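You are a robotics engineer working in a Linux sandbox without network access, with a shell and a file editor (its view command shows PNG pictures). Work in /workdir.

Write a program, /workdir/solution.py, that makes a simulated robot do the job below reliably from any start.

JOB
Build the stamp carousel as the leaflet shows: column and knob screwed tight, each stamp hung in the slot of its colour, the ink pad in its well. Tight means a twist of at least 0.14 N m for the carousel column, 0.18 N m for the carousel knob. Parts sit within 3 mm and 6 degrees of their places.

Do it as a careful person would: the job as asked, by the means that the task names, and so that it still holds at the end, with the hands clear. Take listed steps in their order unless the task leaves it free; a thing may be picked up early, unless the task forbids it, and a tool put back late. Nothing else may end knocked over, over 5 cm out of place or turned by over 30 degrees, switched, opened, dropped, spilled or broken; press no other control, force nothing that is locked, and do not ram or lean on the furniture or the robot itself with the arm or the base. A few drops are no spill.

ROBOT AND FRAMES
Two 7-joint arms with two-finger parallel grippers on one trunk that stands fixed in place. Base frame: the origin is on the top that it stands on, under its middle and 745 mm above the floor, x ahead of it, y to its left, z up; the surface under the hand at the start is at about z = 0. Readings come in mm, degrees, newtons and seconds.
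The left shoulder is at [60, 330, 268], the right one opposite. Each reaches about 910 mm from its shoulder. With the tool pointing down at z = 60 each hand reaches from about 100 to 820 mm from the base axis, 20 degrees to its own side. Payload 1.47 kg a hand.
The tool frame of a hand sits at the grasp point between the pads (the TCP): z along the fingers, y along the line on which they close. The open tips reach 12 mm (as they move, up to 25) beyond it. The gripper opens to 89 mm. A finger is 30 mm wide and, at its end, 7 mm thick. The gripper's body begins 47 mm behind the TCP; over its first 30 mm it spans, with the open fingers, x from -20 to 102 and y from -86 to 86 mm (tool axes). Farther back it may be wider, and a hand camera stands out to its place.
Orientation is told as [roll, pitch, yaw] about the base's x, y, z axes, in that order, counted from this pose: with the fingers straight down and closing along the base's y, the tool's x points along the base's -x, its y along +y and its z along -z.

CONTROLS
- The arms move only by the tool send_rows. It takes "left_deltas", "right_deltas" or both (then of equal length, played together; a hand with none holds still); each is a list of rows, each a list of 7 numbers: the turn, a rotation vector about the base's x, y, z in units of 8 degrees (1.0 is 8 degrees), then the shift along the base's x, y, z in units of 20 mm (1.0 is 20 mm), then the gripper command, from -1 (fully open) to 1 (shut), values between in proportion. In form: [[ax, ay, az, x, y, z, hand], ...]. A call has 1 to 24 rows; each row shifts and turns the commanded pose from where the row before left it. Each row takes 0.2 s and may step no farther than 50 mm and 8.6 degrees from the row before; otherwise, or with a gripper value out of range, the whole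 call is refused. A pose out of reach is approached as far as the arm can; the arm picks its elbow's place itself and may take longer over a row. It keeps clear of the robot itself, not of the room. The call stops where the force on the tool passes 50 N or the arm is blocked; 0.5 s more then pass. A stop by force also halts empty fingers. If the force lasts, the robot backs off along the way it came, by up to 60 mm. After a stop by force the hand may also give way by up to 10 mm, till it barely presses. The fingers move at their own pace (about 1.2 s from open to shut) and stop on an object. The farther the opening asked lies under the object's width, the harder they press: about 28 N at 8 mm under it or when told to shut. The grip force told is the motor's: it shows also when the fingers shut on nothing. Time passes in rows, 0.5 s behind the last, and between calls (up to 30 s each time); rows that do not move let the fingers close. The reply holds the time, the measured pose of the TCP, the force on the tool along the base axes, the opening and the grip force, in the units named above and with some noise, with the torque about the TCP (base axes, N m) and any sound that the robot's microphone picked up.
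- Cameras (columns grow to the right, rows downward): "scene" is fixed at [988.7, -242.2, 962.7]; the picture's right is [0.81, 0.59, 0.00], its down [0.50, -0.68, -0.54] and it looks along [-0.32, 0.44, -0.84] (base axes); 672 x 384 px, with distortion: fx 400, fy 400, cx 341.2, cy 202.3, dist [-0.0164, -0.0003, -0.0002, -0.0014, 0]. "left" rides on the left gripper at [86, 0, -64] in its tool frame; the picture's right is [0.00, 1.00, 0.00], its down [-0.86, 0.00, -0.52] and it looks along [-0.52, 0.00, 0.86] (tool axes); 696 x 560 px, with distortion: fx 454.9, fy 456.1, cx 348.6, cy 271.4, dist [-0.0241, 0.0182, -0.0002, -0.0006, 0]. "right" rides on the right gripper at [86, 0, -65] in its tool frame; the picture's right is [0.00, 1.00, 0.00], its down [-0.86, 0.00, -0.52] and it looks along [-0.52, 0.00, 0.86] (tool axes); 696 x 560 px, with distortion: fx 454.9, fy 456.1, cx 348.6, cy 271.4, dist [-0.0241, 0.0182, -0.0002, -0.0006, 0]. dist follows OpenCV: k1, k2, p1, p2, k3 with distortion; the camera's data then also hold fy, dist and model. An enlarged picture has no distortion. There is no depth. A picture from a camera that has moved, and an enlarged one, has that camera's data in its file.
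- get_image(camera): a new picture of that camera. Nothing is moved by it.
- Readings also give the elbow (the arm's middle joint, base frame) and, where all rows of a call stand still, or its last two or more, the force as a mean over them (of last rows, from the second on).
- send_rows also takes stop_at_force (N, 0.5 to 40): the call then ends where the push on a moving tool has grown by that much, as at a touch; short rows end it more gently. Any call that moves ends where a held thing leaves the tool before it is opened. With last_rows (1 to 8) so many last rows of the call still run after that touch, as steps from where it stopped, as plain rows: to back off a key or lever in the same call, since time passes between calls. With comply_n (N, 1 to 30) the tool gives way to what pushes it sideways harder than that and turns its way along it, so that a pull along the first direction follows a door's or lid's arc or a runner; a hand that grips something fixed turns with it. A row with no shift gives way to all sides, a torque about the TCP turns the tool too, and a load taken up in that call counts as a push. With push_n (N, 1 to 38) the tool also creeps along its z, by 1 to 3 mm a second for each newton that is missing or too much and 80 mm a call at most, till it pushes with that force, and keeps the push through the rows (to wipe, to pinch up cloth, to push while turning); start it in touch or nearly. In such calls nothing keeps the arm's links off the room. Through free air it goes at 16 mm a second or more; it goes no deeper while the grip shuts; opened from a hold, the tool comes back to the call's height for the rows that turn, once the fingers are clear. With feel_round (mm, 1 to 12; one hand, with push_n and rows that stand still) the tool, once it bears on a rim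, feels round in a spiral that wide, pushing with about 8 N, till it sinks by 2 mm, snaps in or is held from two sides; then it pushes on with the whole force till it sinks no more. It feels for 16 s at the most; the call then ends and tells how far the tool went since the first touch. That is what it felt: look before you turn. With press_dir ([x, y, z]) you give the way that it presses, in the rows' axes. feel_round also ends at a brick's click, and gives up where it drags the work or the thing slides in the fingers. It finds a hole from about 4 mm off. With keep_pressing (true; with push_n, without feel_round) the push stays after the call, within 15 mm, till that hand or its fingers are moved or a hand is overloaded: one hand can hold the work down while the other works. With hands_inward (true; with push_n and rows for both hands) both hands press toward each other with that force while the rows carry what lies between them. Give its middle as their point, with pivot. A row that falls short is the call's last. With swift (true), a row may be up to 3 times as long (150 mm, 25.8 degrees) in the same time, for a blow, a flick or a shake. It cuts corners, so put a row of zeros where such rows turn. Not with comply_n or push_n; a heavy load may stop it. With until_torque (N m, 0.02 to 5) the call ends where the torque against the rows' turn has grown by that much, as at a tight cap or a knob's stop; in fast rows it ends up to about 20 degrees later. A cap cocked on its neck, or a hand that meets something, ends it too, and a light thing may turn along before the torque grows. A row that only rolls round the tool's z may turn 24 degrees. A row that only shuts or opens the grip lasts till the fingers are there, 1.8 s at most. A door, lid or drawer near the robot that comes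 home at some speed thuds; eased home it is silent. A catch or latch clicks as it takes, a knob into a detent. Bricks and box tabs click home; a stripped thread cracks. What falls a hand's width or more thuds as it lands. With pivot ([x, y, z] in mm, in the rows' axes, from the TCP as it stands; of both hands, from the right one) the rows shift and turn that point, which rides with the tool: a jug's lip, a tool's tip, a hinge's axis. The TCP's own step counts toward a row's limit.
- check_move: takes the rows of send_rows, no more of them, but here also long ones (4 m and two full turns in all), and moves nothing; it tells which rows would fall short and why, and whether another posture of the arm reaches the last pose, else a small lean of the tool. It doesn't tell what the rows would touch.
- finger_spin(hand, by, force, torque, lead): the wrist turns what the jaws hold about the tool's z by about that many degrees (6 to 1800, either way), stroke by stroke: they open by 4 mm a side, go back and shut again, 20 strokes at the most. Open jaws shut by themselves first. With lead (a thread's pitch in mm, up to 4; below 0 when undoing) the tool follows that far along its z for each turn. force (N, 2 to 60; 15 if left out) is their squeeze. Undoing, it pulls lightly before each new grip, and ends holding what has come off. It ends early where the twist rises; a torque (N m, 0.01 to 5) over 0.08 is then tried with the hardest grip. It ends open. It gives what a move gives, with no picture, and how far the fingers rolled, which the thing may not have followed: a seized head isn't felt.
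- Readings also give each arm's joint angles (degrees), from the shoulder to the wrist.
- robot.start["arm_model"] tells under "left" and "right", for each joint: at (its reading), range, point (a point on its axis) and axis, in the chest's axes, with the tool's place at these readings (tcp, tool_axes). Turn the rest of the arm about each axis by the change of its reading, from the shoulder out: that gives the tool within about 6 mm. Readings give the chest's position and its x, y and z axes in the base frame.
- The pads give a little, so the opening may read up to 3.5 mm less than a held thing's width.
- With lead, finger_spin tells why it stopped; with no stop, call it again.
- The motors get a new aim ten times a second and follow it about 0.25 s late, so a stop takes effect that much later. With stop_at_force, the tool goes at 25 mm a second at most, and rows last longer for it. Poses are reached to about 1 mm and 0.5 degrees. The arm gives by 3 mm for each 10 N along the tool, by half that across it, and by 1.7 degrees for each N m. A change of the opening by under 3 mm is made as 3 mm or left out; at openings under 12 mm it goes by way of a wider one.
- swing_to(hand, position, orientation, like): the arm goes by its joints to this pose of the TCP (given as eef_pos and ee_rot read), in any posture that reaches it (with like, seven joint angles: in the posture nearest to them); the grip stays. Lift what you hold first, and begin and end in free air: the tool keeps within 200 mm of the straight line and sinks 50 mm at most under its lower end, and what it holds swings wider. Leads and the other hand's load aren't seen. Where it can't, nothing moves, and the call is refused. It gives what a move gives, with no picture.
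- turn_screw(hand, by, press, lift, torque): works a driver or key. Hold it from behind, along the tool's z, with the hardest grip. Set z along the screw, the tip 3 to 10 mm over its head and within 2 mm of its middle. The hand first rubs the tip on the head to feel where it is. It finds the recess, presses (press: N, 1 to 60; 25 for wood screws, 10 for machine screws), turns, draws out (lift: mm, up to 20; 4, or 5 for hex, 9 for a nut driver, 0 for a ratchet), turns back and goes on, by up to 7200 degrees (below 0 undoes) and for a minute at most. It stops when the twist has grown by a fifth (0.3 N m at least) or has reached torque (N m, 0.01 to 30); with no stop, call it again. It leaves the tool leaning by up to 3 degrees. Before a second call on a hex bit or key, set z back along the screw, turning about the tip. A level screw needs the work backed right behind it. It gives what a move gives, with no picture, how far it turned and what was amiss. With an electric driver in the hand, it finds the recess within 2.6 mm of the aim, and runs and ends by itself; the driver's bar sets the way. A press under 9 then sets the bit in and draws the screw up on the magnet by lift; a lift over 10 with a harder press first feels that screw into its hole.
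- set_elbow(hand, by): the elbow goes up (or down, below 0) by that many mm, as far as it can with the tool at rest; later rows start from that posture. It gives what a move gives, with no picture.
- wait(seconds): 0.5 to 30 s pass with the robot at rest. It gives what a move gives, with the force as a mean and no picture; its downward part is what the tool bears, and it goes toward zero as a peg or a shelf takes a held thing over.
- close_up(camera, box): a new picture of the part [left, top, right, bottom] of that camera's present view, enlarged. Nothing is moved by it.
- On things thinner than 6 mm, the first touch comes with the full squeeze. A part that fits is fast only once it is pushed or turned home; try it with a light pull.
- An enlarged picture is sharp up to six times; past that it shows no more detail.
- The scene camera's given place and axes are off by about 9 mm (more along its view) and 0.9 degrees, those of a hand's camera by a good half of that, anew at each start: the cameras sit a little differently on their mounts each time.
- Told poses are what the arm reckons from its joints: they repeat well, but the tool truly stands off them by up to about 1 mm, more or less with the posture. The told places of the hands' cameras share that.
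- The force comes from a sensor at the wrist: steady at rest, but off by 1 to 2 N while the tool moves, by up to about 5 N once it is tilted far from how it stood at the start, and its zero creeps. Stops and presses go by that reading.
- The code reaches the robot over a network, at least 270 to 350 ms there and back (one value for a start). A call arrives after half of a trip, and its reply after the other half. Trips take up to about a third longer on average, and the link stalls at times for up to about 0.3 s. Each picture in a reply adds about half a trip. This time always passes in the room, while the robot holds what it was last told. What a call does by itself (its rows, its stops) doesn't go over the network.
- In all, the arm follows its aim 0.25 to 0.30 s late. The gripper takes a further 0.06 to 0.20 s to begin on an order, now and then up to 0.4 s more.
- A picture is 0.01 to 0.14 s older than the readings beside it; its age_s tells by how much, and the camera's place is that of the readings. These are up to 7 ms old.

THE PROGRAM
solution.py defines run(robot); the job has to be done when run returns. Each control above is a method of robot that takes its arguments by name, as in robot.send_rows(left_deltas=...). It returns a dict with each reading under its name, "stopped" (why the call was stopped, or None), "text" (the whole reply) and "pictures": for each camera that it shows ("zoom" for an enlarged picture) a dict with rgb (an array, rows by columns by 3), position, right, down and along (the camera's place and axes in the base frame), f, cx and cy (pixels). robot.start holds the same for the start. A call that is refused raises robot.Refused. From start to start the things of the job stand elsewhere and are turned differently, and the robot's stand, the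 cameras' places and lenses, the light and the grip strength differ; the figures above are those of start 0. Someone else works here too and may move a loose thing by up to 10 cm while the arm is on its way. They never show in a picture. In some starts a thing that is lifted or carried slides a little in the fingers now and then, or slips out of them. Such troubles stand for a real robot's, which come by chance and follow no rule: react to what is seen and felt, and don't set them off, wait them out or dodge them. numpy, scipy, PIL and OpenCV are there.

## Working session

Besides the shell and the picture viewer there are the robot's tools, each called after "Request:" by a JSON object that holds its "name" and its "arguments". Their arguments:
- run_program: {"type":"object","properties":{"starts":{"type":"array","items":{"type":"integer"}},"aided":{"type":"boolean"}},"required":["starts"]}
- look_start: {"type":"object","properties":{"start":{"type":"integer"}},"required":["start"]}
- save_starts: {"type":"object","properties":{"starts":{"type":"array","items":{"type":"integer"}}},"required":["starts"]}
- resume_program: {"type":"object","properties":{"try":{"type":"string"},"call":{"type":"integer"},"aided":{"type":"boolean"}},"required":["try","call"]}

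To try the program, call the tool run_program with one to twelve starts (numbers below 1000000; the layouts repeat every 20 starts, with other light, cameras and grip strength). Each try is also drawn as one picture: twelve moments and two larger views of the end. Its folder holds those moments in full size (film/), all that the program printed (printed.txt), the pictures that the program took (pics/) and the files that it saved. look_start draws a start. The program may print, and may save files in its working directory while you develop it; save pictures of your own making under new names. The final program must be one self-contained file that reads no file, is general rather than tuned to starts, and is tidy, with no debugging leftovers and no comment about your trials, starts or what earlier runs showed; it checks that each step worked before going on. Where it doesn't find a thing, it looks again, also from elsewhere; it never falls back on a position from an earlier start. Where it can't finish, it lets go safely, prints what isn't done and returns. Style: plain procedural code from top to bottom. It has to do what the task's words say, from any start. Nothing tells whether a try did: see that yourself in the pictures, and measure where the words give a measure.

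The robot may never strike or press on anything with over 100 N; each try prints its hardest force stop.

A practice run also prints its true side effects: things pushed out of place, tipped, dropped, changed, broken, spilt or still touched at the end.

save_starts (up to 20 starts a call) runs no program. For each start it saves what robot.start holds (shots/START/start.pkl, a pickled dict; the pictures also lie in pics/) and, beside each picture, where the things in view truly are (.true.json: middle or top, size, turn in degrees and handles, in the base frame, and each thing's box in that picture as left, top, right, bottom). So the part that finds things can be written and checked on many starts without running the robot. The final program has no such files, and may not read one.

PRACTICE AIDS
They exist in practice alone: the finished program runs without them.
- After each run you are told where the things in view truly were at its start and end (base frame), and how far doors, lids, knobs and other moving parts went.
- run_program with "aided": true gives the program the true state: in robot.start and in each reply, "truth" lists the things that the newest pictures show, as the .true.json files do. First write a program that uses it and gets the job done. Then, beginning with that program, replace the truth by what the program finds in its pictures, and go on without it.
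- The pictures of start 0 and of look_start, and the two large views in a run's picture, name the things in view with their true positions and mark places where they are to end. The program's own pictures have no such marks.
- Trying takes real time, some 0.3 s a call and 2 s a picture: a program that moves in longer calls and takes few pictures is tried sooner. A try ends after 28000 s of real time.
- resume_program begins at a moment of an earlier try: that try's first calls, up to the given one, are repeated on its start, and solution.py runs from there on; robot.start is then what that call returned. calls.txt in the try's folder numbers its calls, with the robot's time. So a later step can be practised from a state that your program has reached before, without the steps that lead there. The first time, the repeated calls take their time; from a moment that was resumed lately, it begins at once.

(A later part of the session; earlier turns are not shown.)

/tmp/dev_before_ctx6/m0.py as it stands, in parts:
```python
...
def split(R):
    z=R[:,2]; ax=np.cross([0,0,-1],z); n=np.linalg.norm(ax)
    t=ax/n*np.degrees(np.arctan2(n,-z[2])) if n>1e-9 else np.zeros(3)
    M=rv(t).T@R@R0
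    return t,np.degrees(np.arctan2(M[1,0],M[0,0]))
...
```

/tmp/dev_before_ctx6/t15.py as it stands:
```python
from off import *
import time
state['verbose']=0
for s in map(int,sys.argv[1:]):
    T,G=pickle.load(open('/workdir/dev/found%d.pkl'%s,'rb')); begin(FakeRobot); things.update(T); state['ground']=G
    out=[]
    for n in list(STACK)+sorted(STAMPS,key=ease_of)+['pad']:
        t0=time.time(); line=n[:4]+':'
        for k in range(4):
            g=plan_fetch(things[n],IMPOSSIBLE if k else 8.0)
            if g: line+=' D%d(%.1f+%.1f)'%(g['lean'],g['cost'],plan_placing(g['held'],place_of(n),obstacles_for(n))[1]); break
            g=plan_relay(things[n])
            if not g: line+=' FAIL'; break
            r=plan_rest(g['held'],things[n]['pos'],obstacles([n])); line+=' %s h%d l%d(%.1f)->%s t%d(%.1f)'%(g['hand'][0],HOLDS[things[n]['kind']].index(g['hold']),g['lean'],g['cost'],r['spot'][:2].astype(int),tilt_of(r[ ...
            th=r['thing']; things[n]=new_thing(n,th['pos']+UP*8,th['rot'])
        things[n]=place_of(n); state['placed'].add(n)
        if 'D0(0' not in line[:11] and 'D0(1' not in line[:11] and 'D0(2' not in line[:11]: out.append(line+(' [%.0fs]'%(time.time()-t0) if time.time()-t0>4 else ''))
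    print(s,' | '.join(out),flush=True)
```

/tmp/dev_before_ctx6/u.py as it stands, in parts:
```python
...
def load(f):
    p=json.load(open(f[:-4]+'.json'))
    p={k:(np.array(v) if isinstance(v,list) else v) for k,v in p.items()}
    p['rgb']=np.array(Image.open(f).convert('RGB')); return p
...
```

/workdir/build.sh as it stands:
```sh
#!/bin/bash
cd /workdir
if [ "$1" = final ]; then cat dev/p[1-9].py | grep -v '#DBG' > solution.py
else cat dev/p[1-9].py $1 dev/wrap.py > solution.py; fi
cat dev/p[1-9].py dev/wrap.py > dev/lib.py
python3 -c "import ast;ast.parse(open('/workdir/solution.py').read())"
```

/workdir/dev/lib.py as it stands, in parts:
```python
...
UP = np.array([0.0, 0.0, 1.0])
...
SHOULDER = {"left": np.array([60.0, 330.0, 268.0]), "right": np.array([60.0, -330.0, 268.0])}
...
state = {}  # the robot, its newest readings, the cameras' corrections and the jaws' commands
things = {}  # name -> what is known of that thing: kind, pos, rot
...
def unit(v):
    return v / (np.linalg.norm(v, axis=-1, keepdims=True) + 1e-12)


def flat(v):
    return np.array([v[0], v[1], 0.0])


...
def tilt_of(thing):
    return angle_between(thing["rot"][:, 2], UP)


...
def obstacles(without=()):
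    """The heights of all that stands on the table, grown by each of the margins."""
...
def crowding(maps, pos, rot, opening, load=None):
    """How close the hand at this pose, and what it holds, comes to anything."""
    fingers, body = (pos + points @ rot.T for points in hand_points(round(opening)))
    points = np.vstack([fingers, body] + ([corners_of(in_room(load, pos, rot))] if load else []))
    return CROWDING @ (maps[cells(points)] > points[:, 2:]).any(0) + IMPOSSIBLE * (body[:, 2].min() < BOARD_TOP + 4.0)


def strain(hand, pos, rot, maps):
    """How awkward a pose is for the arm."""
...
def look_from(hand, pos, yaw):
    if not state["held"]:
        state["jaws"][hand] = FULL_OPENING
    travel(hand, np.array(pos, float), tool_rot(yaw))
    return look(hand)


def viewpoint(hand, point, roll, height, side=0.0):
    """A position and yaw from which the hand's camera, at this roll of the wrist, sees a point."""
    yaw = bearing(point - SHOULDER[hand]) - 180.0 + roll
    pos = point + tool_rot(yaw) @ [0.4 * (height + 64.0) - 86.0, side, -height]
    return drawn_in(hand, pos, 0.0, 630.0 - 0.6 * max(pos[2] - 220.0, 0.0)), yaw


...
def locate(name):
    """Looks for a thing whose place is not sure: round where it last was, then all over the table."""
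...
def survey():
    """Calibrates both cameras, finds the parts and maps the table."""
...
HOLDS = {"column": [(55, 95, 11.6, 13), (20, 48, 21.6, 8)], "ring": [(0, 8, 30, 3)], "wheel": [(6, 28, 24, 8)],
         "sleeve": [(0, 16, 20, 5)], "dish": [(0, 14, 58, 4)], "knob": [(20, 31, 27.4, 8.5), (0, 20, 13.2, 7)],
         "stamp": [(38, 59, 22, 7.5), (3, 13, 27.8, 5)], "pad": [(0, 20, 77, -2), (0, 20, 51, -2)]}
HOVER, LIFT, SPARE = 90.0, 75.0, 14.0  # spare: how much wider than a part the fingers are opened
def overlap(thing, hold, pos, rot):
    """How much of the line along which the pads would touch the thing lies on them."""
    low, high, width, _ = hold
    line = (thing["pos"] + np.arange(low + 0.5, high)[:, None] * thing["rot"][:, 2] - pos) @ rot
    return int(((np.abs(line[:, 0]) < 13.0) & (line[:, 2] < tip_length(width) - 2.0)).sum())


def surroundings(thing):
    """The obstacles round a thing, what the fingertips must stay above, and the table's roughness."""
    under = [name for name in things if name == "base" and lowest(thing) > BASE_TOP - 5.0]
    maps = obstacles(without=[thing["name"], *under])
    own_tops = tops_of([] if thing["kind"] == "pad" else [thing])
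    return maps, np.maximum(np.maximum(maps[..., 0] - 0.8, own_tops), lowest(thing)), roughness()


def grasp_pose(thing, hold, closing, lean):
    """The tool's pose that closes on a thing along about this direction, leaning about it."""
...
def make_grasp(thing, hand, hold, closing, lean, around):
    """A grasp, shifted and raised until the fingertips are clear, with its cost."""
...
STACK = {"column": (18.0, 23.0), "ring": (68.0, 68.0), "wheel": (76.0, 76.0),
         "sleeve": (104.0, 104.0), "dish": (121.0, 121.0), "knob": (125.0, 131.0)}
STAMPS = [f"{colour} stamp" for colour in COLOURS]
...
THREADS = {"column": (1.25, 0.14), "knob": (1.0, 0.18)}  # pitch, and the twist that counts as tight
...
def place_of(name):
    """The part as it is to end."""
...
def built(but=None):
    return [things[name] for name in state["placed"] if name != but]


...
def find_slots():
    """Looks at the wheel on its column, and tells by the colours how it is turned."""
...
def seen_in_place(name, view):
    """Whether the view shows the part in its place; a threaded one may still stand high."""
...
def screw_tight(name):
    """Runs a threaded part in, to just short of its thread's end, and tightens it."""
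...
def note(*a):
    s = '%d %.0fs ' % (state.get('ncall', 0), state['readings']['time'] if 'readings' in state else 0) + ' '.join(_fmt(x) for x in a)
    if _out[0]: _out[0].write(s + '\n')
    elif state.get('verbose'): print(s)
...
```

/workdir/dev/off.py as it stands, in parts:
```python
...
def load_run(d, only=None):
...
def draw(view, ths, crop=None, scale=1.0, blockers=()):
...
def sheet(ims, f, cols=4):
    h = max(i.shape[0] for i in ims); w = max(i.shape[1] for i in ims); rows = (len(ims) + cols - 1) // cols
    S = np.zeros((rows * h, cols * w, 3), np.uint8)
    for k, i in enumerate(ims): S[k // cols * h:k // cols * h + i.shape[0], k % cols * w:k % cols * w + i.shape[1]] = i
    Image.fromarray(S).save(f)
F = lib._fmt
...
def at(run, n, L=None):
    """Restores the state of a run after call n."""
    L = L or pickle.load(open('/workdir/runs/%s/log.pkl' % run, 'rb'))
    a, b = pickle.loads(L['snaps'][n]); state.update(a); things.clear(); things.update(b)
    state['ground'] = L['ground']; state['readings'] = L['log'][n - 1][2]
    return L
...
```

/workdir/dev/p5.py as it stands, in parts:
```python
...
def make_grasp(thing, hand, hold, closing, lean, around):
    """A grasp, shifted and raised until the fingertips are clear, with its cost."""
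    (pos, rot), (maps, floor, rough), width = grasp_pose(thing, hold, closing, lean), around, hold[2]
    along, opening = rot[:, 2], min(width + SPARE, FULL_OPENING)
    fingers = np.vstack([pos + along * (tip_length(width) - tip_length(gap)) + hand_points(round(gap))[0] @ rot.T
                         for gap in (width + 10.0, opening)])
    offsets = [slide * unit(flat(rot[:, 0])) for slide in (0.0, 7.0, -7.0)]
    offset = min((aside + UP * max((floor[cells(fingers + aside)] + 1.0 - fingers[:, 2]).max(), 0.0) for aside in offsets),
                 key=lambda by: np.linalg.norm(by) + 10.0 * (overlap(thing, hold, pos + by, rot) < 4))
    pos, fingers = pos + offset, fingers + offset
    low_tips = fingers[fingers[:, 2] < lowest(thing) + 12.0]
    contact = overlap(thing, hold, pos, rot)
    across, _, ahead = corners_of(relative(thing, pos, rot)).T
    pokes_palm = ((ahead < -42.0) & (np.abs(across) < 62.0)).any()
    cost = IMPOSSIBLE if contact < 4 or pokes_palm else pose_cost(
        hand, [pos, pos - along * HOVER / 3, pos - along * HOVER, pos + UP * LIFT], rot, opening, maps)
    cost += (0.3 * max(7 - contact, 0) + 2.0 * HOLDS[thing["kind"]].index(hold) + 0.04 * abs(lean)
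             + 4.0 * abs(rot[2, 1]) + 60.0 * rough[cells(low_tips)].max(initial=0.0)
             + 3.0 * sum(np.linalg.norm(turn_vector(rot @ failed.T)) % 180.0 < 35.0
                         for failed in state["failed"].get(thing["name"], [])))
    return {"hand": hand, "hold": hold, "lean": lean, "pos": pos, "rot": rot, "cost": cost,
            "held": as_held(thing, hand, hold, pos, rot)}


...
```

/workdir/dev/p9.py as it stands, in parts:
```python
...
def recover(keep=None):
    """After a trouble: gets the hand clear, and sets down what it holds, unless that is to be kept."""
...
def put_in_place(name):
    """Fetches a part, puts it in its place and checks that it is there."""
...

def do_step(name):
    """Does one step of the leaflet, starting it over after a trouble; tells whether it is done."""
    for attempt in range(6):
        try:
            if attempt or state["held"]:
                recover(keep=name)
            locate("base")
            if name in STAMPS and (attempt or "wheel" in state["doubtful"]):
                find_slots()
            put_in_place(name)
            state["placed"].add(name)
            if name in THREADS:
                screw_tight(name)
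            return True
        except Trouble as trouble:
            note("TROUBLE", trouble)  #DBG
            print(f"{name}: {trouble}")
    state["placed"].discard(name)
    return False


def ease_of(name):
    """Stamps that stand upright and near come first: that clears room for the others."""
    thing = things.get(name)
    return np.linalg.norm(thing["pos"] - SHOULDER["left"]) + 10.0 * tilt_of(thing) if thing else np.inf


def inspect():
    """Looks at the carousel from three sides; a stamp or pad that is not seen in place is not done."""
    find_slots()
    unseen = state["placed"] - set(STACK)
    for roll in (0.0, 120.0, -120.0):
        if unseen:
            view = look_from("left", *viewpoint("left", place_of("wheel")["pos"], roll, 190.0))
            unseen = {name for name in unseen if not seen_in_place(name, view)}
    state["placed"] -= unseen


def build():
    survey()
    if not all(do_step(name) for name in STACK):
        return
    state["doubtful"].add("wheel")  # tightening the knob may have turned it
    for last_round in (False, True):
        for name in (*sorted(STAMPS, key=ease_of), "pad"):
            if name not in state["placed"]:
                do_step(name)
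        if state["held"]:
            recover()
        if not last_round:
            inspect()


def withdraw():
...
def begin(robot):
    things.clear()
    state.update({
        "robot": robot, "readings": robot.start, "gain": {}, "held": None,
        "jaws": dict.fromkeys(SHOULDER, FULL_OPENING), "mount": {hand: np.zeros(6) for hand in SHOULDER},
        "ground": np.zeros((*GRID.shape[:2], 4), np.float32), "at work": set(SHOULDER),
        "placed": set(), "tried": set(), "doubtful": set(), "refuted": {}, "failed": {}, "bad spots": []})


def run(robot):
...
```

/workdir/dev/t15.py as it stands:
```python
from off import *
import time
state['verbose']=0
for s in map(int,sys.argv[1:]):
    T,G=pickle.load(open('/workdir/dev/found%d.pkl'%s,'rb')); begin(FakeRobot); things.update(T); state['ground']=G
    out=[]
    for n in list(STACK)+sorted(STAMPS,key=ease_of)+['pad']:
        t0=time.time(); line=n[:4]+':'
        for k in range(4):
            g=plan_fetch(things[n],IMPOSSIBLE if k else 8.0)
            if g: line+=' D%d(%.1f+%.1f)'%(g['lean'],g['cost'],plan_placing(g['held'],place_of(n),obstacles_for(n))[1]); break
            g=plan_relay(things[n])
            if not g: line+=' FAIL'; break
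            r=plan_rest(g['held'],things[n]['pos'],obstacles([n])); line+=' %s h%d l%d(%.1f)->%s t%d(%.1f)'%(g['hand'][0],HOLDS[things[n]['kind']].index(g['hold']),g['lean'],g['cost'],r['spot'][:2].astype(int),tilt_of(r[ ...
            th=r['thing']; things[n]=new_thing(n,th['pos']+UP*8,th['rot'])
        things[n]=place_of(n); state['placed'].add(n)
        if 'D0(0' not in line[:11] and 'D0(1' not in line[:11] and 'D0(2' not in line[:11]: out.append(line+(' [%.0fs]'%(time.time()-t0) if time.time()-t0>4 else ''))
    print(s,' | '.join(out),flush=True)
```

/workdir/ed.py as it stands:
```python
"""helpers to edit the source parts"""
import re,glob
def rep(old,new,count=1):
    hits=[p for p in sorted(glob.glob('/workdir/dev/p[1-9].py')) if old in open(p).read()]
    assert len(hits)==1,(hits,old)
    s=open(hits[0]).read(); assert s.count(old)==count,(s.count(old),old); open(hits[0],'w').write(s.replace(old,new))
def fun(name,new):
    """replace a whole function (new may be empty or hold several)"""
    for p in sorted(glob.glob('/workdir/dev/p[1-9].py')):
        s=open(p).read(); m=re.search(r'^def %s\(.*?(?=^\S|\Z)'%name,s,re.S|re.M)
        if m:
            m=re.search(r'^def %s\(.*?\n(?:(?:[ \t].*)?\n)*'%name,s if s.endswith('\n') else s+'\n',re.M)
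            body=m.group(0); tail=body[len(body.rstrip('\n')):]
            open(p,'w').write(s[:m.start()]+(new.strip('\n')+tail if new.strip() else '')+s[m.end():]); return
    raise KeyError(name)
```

```bash
cd /workdir/dev && cat > t42.py <<'E'
from off import *
L,V,T=load_run('/workdir/runs/032_start310', only=[424,426,427,430,431,434,435,453,454])
at('032_start310',431,L); th=things['green stamp']; print(F(th),F(things['leaflet']))
around=surroundings(th); maps,floor,rough=around
for hold in HOLDS['stamp']:
  for sign in (1,-1):
    o=[]
    for lean in (0,-15,15,-25,25,-35,35,-45,45,-55,55):
        closing=sign*np.cross(th['rot'][:,2],UP)
        g=make_grasp(th,'left',hold,closing,lean,around); p0,r0=grasp_pose(th,hold,closing,lean)
        ps=[g['pos'],g['pos']-g['rot'][:,2]*30,g['pos']-g['rot'][:,2]*HOVER,g['pos']+UP*LIFT]
        o.append('%d: %.0f ov%d s%.0f c%s'%(lean,g['cost'],overlap(th,hold,g['pos'],g['rot']),max(strain('left',p,g['rot'],maps) for p in ps),[int(crowding(maps,p,g['rot'],hold[2]+SPARE)) for p in ps]))
    print(hold,sign,' | '.join(o))
m=obstacles()[...,0]; i=np.s_[0:150,380:520]
im=cv2.applyColorMap(np.clip(m[i]*2+20,0,255).astype(np.uint8),cv2.COLORMAP_JET)[...,::-1]
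im=cv2.resize(im,None,fx=3.5,fy=3.5,interpolation=cv2.INTER_NEAREST)
v=[v for v in V if v['n'] in (424,430)]
sheet([im]+[draw(x,[th],scale=0.75) for x in v],'/workdir/v/a.png',3)
E
python3 t42.py
```

```text
<green stamp [375.4 482.7 15.0] t94.0>-174 y-31.7> <leaflet [353.1 245.0 0.0] t0.0>86 y-0.2>
(38, 59, 22, 7.5) 1 0: 102 ov0 s2 c[105, 105, 0, 105] | -15: 103 ov0 s102 c[105, 105, 105, 105] | 15: 103 ov0 s5 c[105, 0, 0, 0] | -25: 103 ov0 s102 c[105, 105, 105, 105] | 25: 103 ov0 s6 c[5, 0, 0, 0] | -35: 104 ov0 s100 c[105, 105, 105, 105] | 35: 104 ov0 s7 c[5, 0, 0, 0] | -45: 104 ov0 s102 c[105, 105, 105, 105] | 45: 104 ov0 s8 c[5, 0, 0, 0] | -55: 104 ov0 s101 c[105, 105, 105, 105] | 55: 104 ov0 s8 c[5, 0, 0, 0]
(38, 59, 22, 7.5) -1 0: 102 ov0 s0 c[5, 0, 0, 0] | -15: 103 ov0 s0 c[5, 0, 0, 0] | 15: 103 ov0 s101 c[105, 105, 2, 0] | -25: 103 ov0 s0 c[5, 0, 0, 0] | 25: 103 ov0 s101 c[105, 105, 105, 5] | -35: 104 ov0 s0 c[5, 0, 0, 0] | 35: 104 ov0 s100 c[105, 105, 105, 105] | -45: 104 ov0 s0 c[5, 0, 0, 0] | 45: 104 ov0 s102 c[105, 105, 105, 105] | -55: 104 ov0 s0 c[5, 0, 0, 0] | 55: 104 ov0 s102 c[105, 105, 105, 105]
(3, 13, 27.8, 5) 1 0: 104 ov0 s3 c[105, 105, 0, 2] | -15: 105 ov0 s100 c[105, 105, 105, 105] | 15: 105 ov0 s6 c[5, 0, 0, 0] | -25: 105 ov0 s100 c[105, 105, 105, 105] | 25: 105 ov0 s7 c[5, 0, 0, 0] | -35: 106 ov0 s100 c[105, 105, 105, 105] | 35: 19 ov6 s8 c[5, 0, 0, 0] | -45: 106 ov0 s102 c[105, 105, 105, 105] | 45: 107 ov3 s8 c[5, 0, 0, 0] | -55: 106 ov0 s100 c[105, 105, 105, 105] | 55: 107 ov3 s9 c[5, 0, 0, 0]
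(3, 13, 27.8, 5) -1 0: 104 ov0 s1 c[5, 0, 0, 0] | -15: 105 ov0 s0 c[5, 0, 0, 0] | 15: 105 ov0 s100 c[5, 2, 0, 0] | -25: 105 ov0 s0 c[5, 0, 0, 0] | 25: 105 ov0 s100 c[105, 105, 105, 0] | -35: 11 ov6 s0 c[5, 0, 0, 0] | 35: 106 ov0 s100 c[105, 105, 105, 105] | -45: 107 ov3 s0 c[105, 0, 0, 0] | 45: 106 ov0 s103 c[105, 105, 105, 105] | -55: 107 ov3 s1 c[105, 100, 0, 0] | 55: 106 ov0 s104 c[105, 105, 105, 105]
```

View /workdir/v/a.png

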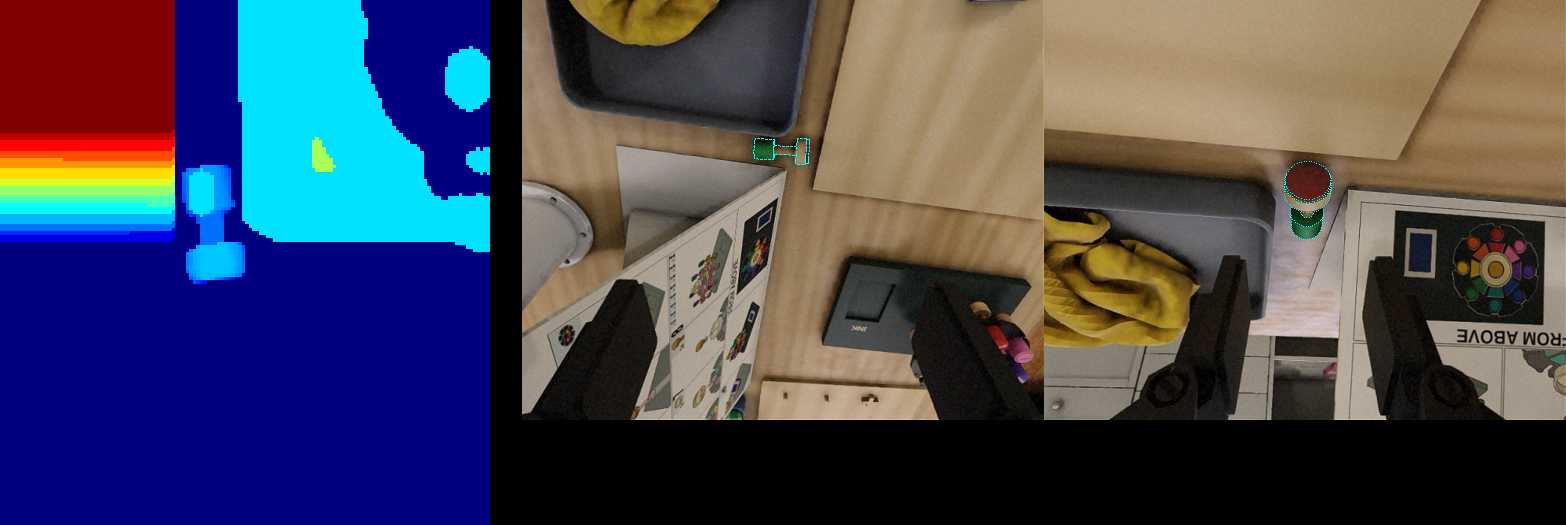

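```bash
cd /workdir && python3 - <<'E'
from ed import *
rep('''    offsets = [slide * unit(flat(rot[:, 0])) for slide in (0.0, 7.0, -7.0)]
''','''    slides = (0.0, 7.0, -7.0) + (12.0, -12.0) * (60.0 < tilt_of(thing) < 120.0)
    offsets = [slide * unit(flat(rot[:, 0])) for slide in slides]
''')
E
sed -i 's/(12.0, -12.0) \* (60.0 < tilt_of(thing) < 120.0)/(12.0, -12.0) * bool(60.0 < tilt_of(thing) < 120.0)/' dev/p5.py
./build.sh && cd dev && python3 t42.py | tail -2 | cut -c1-500;  python3 t15.py 10 13 16 | cut -c1-700
```

```text
(3, 13, 27.8, 5) 1 0: 113 ov6 s3 c[105, 105, 0, 2] | -15: 105 ov5 s100 c[105, 105, 105, 105] | 15: 16 ov6 s6 c[5, 0, 0, 0] | -25: 105 ov0 s100 c[105, 105, 105, 105] | 25: 15 ov6 s7 c[2, 0, 0, 0] | -35: 106 ov0 s100 c[105, 105, 105, 105] | 35: 19 ov6 s8 c[5, 0, 0, 0] | -45: 106 ov0 s102 c[105, 105, 105, 105] | 45: 107 ov3 s8 c[5, 0, 0, 0] | -55: 106 ov0 s100 c[205, 105, 105, 105] | 55: 107 ov3 s9 c[5, 0, 0, 0]
(3, 13, 27.8, 5) -1 0: 10 ov6 s1 c[5, 2, 0, 0] | -15: 7 ov6 s0 c[2, 0, 0, 0] | 15: 105 ov5 s100 c[105, 5, 0, 0] | -25: 7 ov6 s0 c[2, 0, 0, 0] | 25: 105 ov0 s100 c[105, 105, 105, 0] | -35: 11 ov6 s0 c[5, 0, 0, 0] | 35: 106 ov0 s100 c[105, 105, 105, 105] | -45: 107 ov3 s0 c[105, 0, 0, 0] | 45: 106 ov0 s103 c[105, 105, 105, 105] | -55: 107 ov3 s1 c[105, 100, 0, 0] | 55: 106 ov0 s105 c[105, 105, 105, 105]
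10 dish: r h0 l15(3.6)->[600 -50] t0(7.9) D0(1.5+0.0) | knob: D12(1.6+0.0) | blue: l h0 l25(2.2)->[630 496] t0(4.5) D0(0.0+0.8) | yell: l h0 l0(5.7)->[628 492] t0(5.5) D0(0.0+0.8) | gree: l h1 l0(10.5)->[612 488] t90(17.7) l h0 l45(3.3)->[628 492] t0(4.5) D0(0.0+0.8) | teal: l h1 l15(5.1)->[612 488] t90(18.4) l h0 l45(3.1)->[628 492] t0(4.6) D0(0.0+0.9) | pad: l h1 l0(2.4)->[602 498] t0(4.7) D0(0.9+9.8)
13 whee: D12(0.7+0.0) | dish: D20(4.9+0.1) | knob: r h1 l55(5.1)->[490 -60] t90(20.1) l h0 l55(4.8)->[482 -64] t0(4.9) D0(0.0+0.0) [5s] | purp: l h0 l0(5.5)->[554 588] t0(5.0) D0(0.0+0.9) | pink: l h1 l15(6.9)->[524 616] t90(18.7) l h0 l45(3.2)->[554 588] t0(4.4) D0(0.0+0.8)
16 dish: r h0 l0(1.9)->[582 -44] t0(5.8) D0(0.6+0.0) | knob: D20(2.2+0.1) | purp: D12(0.7+5.3) | teal: D12(1.1+1.7) | gree: l h0 l15(4.3)->[538 614] t90(18.7) l h0 l45(3.2)->[552 636] t0(4.4) D0(0.0+1.0) | oran: l h0 l15(4.9)->[538 614] t90(18.6) l h0 l45(3.2)->[552 636] t0(4.4) D0(0.0+0.8) | pink: l h1 l25(7.4)->[520 580] t90(20.1) l h0 l45(3.4)->[552 630] t0(4.5) D0(0.0+0.9)
```

```bash
cd /workdir/dev && cat > t43.py <<'E'
import pickle,glob,re,numpy as np,sys
TN={'pad':'pad tin','base':'carousel base'}
for d in sorted(glob.glob('/workdir/runs/0*_start*')):
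    no=int(d.split('/')[-1][:3])
    if no<int(sys.argv[1]) or no in (24,25): continue
    try: txt=open(d+'/out.txt').read()
    except: continue
    ns=[int(l.split()[0]) for l in txt.split('\n') if 'TROUBLE' in l and ('left the tool' in l or 'slipped' in l)]
    if not ns: continue
    try: L=pickle.load(open(d+'/log.pkl','rb'))
    except: continue
    for n in ns:
        a,b=pickle.loads(L['snaps'][n-1]); h=a['held']
        if not h: continue
        nm=h['name']; key=TN.get(nm) or (nm.split()[0]+' office' if 'stamp' in nm else nm)
        rd=L['log'][n-1][2]; p=np.array(rd[h['hand']+'_eef_pos']); 
        t=next((t for i in range(n+1,len(L['log'])) for t in L['log'][i][3] or [] if key in t['name']),None)
        k=L['log'][n-1][1]; rows=k.get(h['hand']+'_deltas') or []
        print(d.split('/')[-1].replace('_start','/'),n,nm.replace(' stamp',' s'),'rows',len(rows),'tcp',p.round().astype(int),'->',t and np.array(t['centre'],int),t and t['tilt'],'d',t and int(np.linalg.norm(np.array(t['centre'][:2])-p[:2])))
E
python3 t43.py 20
```

```text
020/7 219 wheel rows 3 tcp [ 502 -151   72] -> [ 503 -153   22] 0 d 1
020/7 251 sleeve rows 3 tcp [703 -13  64] -> [709 -15   8] 0 d 6
021/0 397 purple s rows 20 tcp [459 407 211] -> [511 513  21] 94 d 117
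021/0 567 pad rows 3 tcp [417 579  75] -> [416 578  18] 0 d 1
021/4 292 knob rows 3 tcp [526   1 113] -> [531 -13  22] 94 d 14
021/4 316 knob rows 3 tcp [533 -19 114] -> [533 -24  20] 70 d 4
021/7 389 red s rows 18 tcp [534 422 211] -> [529 501  21] 94 d 79
021/7 454 pad rows 24 tcp [452 379 209] -> [461 413  16] 172 d 34
022/12 110 ring rows 15 tcp [540 188 210] -> [524  86   4] 0 d 102
022/12 194 knob rows 12 tcp [537 -90 159] -> [ 580 -215   16] 180 d 132
022/19 288 green s rows 22 tcp [537 350 259] -> [518 365  13] 94 d 23
022/3 225 dish rows 18 tcp [564 101 211] -> [516  93   7] 180 d 48
022/3 279 knob rows 3 tcp [673 -60 120] -> [630 -54  24] 180 d 43
022/3 353 knob rows 4 tcp [626  -3 121] -> [675   2  20] 70 d 49
022/5 58 column rows 11 tcp [523 314 194] -> [520 317  83] 0 d 3
022/8 403 pink s rows 23 tcp [488 686 160] -> [559 728  13] 94 d 82
022/8 435 pink s rows 10 tcp [554 573 142] -> [544 589  38] 0 d 18
023/14 42 column rows 3 tcp [435  20 127] -> [489 -25  20] 89 d 70
023/3 43 column rows 17 tcp [480 117 210] -> [469 135  11] 90 d 21
023/9 402 teal s rows 20 tcp [503 383 210] -> [528 453  38] 0 d 74
031/102 198 dish rows 16 tcp [507 165 210] -> [505  93   7] 0 d 72
031/102 369 red s rows 21 tcp [558 386 259] -> [565 443  38] 0 d 57
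031/102 546 pad rows 3 tcp [488 671  67] -> [487 674  18] 0 d 3
031/117 371 blue s rows 15 tcp [592 462 206] -> [716 467  17] 101 d 124
031/214 148 sleeve rows 3 tcp [537 -16  62] -> [534 -17  16] 0 d 3
031/214 162 sleeve rows 15 tcp [523 104 210] -> [535  42  16] 0 d 63
031/214 434 orange s rows 24 tcp [633 454 160] -> [622 488  38] 0 d 35
031/220 343 red s rows 24 tcp [506 346 260] -> [559 345  30] 180 d 52
031/220 377 red s rows 3 tcp [616 451 112] -> [609 491  38] 0 d 40
031/220 485 teal s rows 3 tcp [618 551 113] -> [609 556  21] 94 d 9
031/220 689 pad rows 3 tcp [623 541 113] -> [623 541  18] 0 d 0
031/220 732 pad rows 15 tcp [448 755 130] -> [439 779  10] 0 d 25
031/220 912 pad rows 2 tcp [498 -48 113] -> [497 -48  18] 0 d 1
031/220 1156 pad rows 3 tcp [546 748  59] -> [545 748  10] 0 d 1
031/220 1246 pad rows 3 tcp [527 783  63] -> [530 784  10] 0 d 2
031/220 1366 pad rows 3 tcp [618 373  62] -> [621 376  10] 0 d 4
031/220 1395 pad rows 2 tcp [626 372 107] -> [639 375  10] 0 d 13
031/220 1541 pad rows 3 tcp [568 622  68] -> [568 621  18] 0 d 1
031/220 1674 pad rows 11 tcp [677 426 160] -> [702 383  25] 87 d 49
031/232 304 green s rows 3 tcp [516 648 110] -> [515 648  38] 0 d 0
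031/232 452 yellow s rows 16 tcp [579 391 210] -> [541 508  21] 94 d 122
031/251 105 ring rows 3 tcp [590  20 118] -> [590  21  21] 0 d 0
031/251 186 knob rows 15 tcp [668 -44 212] -> [671 -86  20] 71 d 42
031/251 216 knob rows 16 tcp [514   2 211] -> [462 -27  20] 70 d 59
031/251 434 purple s rows 17 tcp [655 439 210] -> [625 504  38] 0 d 71
031/251 468 yellow s rows 20 tcp [547 418 210] -> [586 473  21] 94 d 67
031/251 586 pad rows 24 tcp [534 652 161] -> [562 684  32] 80 d 42
032/305 337 pink s rows 16 tcp [586 493 211] -> [599 503  38] 0 d 16
032/305 458 yellow s rows 24 tcp [625 552 137] -> [608 570  21] 94 d 24
032/308 145 sleeve rows 24 tcp [636 -21 211] -> [637  -1  16] 180 d 20
032/308 307 blue s rows 21 tcp [520 339 210] -> [570 398  13] 94 d 77
032/308 488 purple s rows 24 tcp [690 508 160] -> [ 836  369 -709] 0 d 202
032/315 192 knob rows 3 tcp [528 -38 125] -> [547 -35  20] 70 d 19
```

```bash
cd /workdir && python3 - <<'E'
from ed import *
fun('do_step','''def do_step(name, attempts):
    """Does one step of the leaflet, starting it over after a trouble; tells whether it is done."""
    for _ in range(attempts):
        try:
            if state["troubled"]:
                recover(keep=name)
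            locate("base")
            if name in STAMPS and (state["troubled"] or "wheel" in state["doubtful"]):
                find_slots()
            put_in_place(name)
            state["placed"].add(name)
            if name in THREADS:
                screw_tight(name)
            state["troubled"] = False
            return True
        except Trouble as trouble:
            note("TROUBLE", trouble)  #DBG
            print(f"{name}: {trouble}")
            state["troubled"] = True
    state["placed"].discard(name)
    return False
''')
fun('ease_of','''def ease_of(name):
    """Stamps that stand upright and near come first, as that clears room for the others; the pad comes last."""
    thing = things.get(name)
    ease = np.linalg.norm(thing["pos"] - SHOULDER["left"]) + 10.0 * tilt_of(thing) if thing else np.inf
    return name == "pad", ease
''')
fun('inspect','''def inspect():
    """Looks at the carousel from three sides; a stamp or pad that is not seen in place is not done."""
    if state["troubled"]:
        recover()
    locate("base")
    find_slots()
    unseen = state["placed"] - set(STACK)
    for roll in (0.0, 120.0, -120.0):
        if unseen:
            view = look_from("left", *viewpoint("left", place_of("wheel")["pos"], roll, 190.0))
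            unseen = {name for name in unseen if not seen_in_place(name, view)}
    state["placed"] -= unseen
''')
fun('build','''def build():
    survey()
    if not all(do_step(name, 8) for name in STACK):
        return
    state["doubtful"].add("wheel")  # tightening the knob may have turned it
    for names in ([*STAMPS], [*STAMPS, "pad"], [*STAMPS, "pad"], [*STAMPS, "pad"]):
        to_do = sorted(set(names) - state["placed"], key=ease_of)
        if any([do_step(name, 4) for name in to_do]):
            try:
                inspect()
            except Trouble as trouble:
                note("TROUBLE", trouble)  #DBG
                print(f"Inspection: {trouble}")
                state["troubled"] = True
''')
rep('''"robot": robot, "readings": robot.start, "gain": {}, "held": None,''','''"robot": robot, "readings": robot.start, "gain": {}, "held": None, "troubled": False,''')
rep('''    try:
        if state["held"]:
            recover()
    except Trouble:''','''    try:
        if state["troubled"]:
            recover()
    except Trouble:''')
E
sed -n '/^def build/,$p' dev/p9.py
```

```text
def build():
    survey()
    if not all(do_step(name, 8) for name in STACK):
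        return
    state["doubtful"].add("wheel")  # tightening the knob may have turned it
    for names in ([*STAMPS], [*STAMPS, "pad"], [*STAMPS, "pad"], [*STAMPS, "pad"]):
        to_do = sorted(set(names) - state["placed"], key=ease_of)
        if any([do_step(name, 4) for name in to_do]):
            try:
                inspect()
            except Trouble as trouble:
                note("TROUBLE", trouble)  #DBG
                print(f"Inspection: {trouble}")
                state["troubled"] = True


def withdraw():
    """Sets down whatever is still held, and takes the hands clear."""
    try:
        if state["troubled"]:
            recover()
    except Trouble:
        if state["held"]:
            feel_along(state["held"]["hand"], -UP * lowest(held_thing()))
            let_go()
    for hand in list(state["at work"]):
        park(hand)


def begin(robot):
    things.clear()
    state.update({
        "robot": robot, "readings": robot.start, "gain": {}, "held": None, "troubled": False,
        "jaws": dict.fromkeys(SHOULDER, FULL_OPENING), "mount": {hand: np.zeros(6) for hand in SHOULDER},
        "ground": np.zeros((*GRID.shape[:2], 4), np.float32), "at work": set(SHOULDER),
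        "placed": set(), "tried": set(), "doubtful": set(), "refuted": {}, "failed": {}, "bad spots": []})


def run(robot):
    begin(robot)
    for stage in (build, withdraw):
        try:
            stage()
        except Trouble as trouble:
            print(f"Stopped: {trouble}")
    missing = [name for name in (*STACK, *STAMPS, "pad") if name not in state["placed"]]
    print(f"Not done: {', '.join(missing)}." if missing else "The carousel is built.")
```

```bash
cd /workdir && python3 - <<'E'
from ed import *
fun('do_step','''def do_step(name):
    """Does one step of the leaflet."""
    if state["troubled"]:
        recover(keep=name)
    locate("base")
    if name in STAMPS and (state["troubled"] or "wheel" in state["doubtful"]):
        find_slots()
    put_in_place(name)
    state["placed"].add(name)
    if name in THREADS:
        screw_tight(name)


def succeeds(attempts, action, *arguments):
    """Tries an action until it goes through without a trouble; tells whether it did."""
    for _ in range(attempts):
        try:
            action(*arguments)
            state["troubled"] = False
            return True
        except Trouble as trouble:
            note("TROUBLE", trouble)  #DBG
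            print(*arguments, trouble, sep=": ")
            state["troubled"] = True
    return False
''')
fun('build','''def build():
    """Goes through the leaflet's steps in their order; what fails after the stack is tried again later."""
    for name in STACK:
        if not succeeds(8, do_step, name):
            state["placed"].discard(name)
            return
    state["doubtful"].add("wheel")  # tightening the knob may have turned it
    for names in (STAMPS, *3 * [[*STAMPS, "pad"]]):
        if any([succeeds(4, do_step, name) for name in sorted(set(names) - state["placed"], key=ease_of)]):
            succeeds(2, inspect)
''')
fun('run','''def run(robot):
    begin(robot)
    if succeeds(2, survey):
        build()
    succeeds(3, withdraw)
    missing = [name for name in (*STACK, *STAMPS, "pad") if name not in state["placed"]]
    print(f"Not done: {', '.join(missing)}." if missing else "The carousel is built.")
''')
E
./build.sh; tail -45 dev/p9.py; sed -n '/^def fun/,$p' ed.py
```

```text
            unseen = {name for name in unseen if not seen_in_place(name, view)}
    state["placed"] -= unseen


def build():
    """Goes through the leaflet's steps in their order; what fails after the stack is tried again later."""
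    for name in STACK:
        if not succeeds(8, do_step, name):
            state["placed"].discard(name)
            return
    state["doubtful"].add("wheel")  # tightening the knob may have turned it
    for names in (STAMPS, *3 * [[*STAMPS, "pad"]]):
        if any([succeeds(4, do_step, name) for name in sorted(set(names) - state["placed"], key=ease_of)]):
            succeeds(2, inspect)


def withdraw():
    """Sets down whatever is still held, and takes the hands clear."""
    try:
        if state["troubled"]:
            recover()
    except Trouble:
        if state["held"]:
            feel_along(state["held"]["hand"], -UP * lowest(held_thing()))
            let_go()
    for hand in list(state["at work"]):
        park(hand)


def begin(robot):
    things.clear()
    state.update({
        "robot": robot, "readings": robot.start, "gain": {}, "held": None, "troubled": False,
        "jaws": dict.fromkeys(SHOULDER, FULL_OPENING), "mount": {hand: np.zeros(6) for hand in SHOULDER},
        "ground": np.zeros((*GRID.shape[:2], 4), np.float32), "at work": set(SHOULDER),
        "placed": set(), "tried": set(), "doubtful": set(), "refuted": {}, "failed": {}, "bad spots": []})


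def run(robot):
    begin(robot)
    if succeeds(2, survey):
        build()
    succeeds(3, withdraw)
    missing = [name for name in (*STACK, *STAMPS, "pad") if name not in state["placed"]]
    print(f"Not done: {', '.join(missing)}." if missing else "The carousel is built.")
def fun(name,new):
    """replace a whole function (new may be empty or hold several)"""
    for p in sorted(glob.glob('/workdir/dev/p[1-9].py')):
        s=open(p).read(); m=re.search(r'^def %s\(.*?(?=^\S|\Z)'%name,s,re.S|re.M)
        if m:
            m=re.search(r'^def %s\(.*?\n(?:(?:[ \t].*)?\n)*'%name,s if s.endswith('\n') else s+'\n',re.M)
            body=m.group(0); tail=body[len(body.rstrip('\n')):]
            open(p,'w').write(s[:m.start()]+(new.strip('\n')+tail if new.strip() else '')+s[m.end():]); return
    raise KeyError(name)
```

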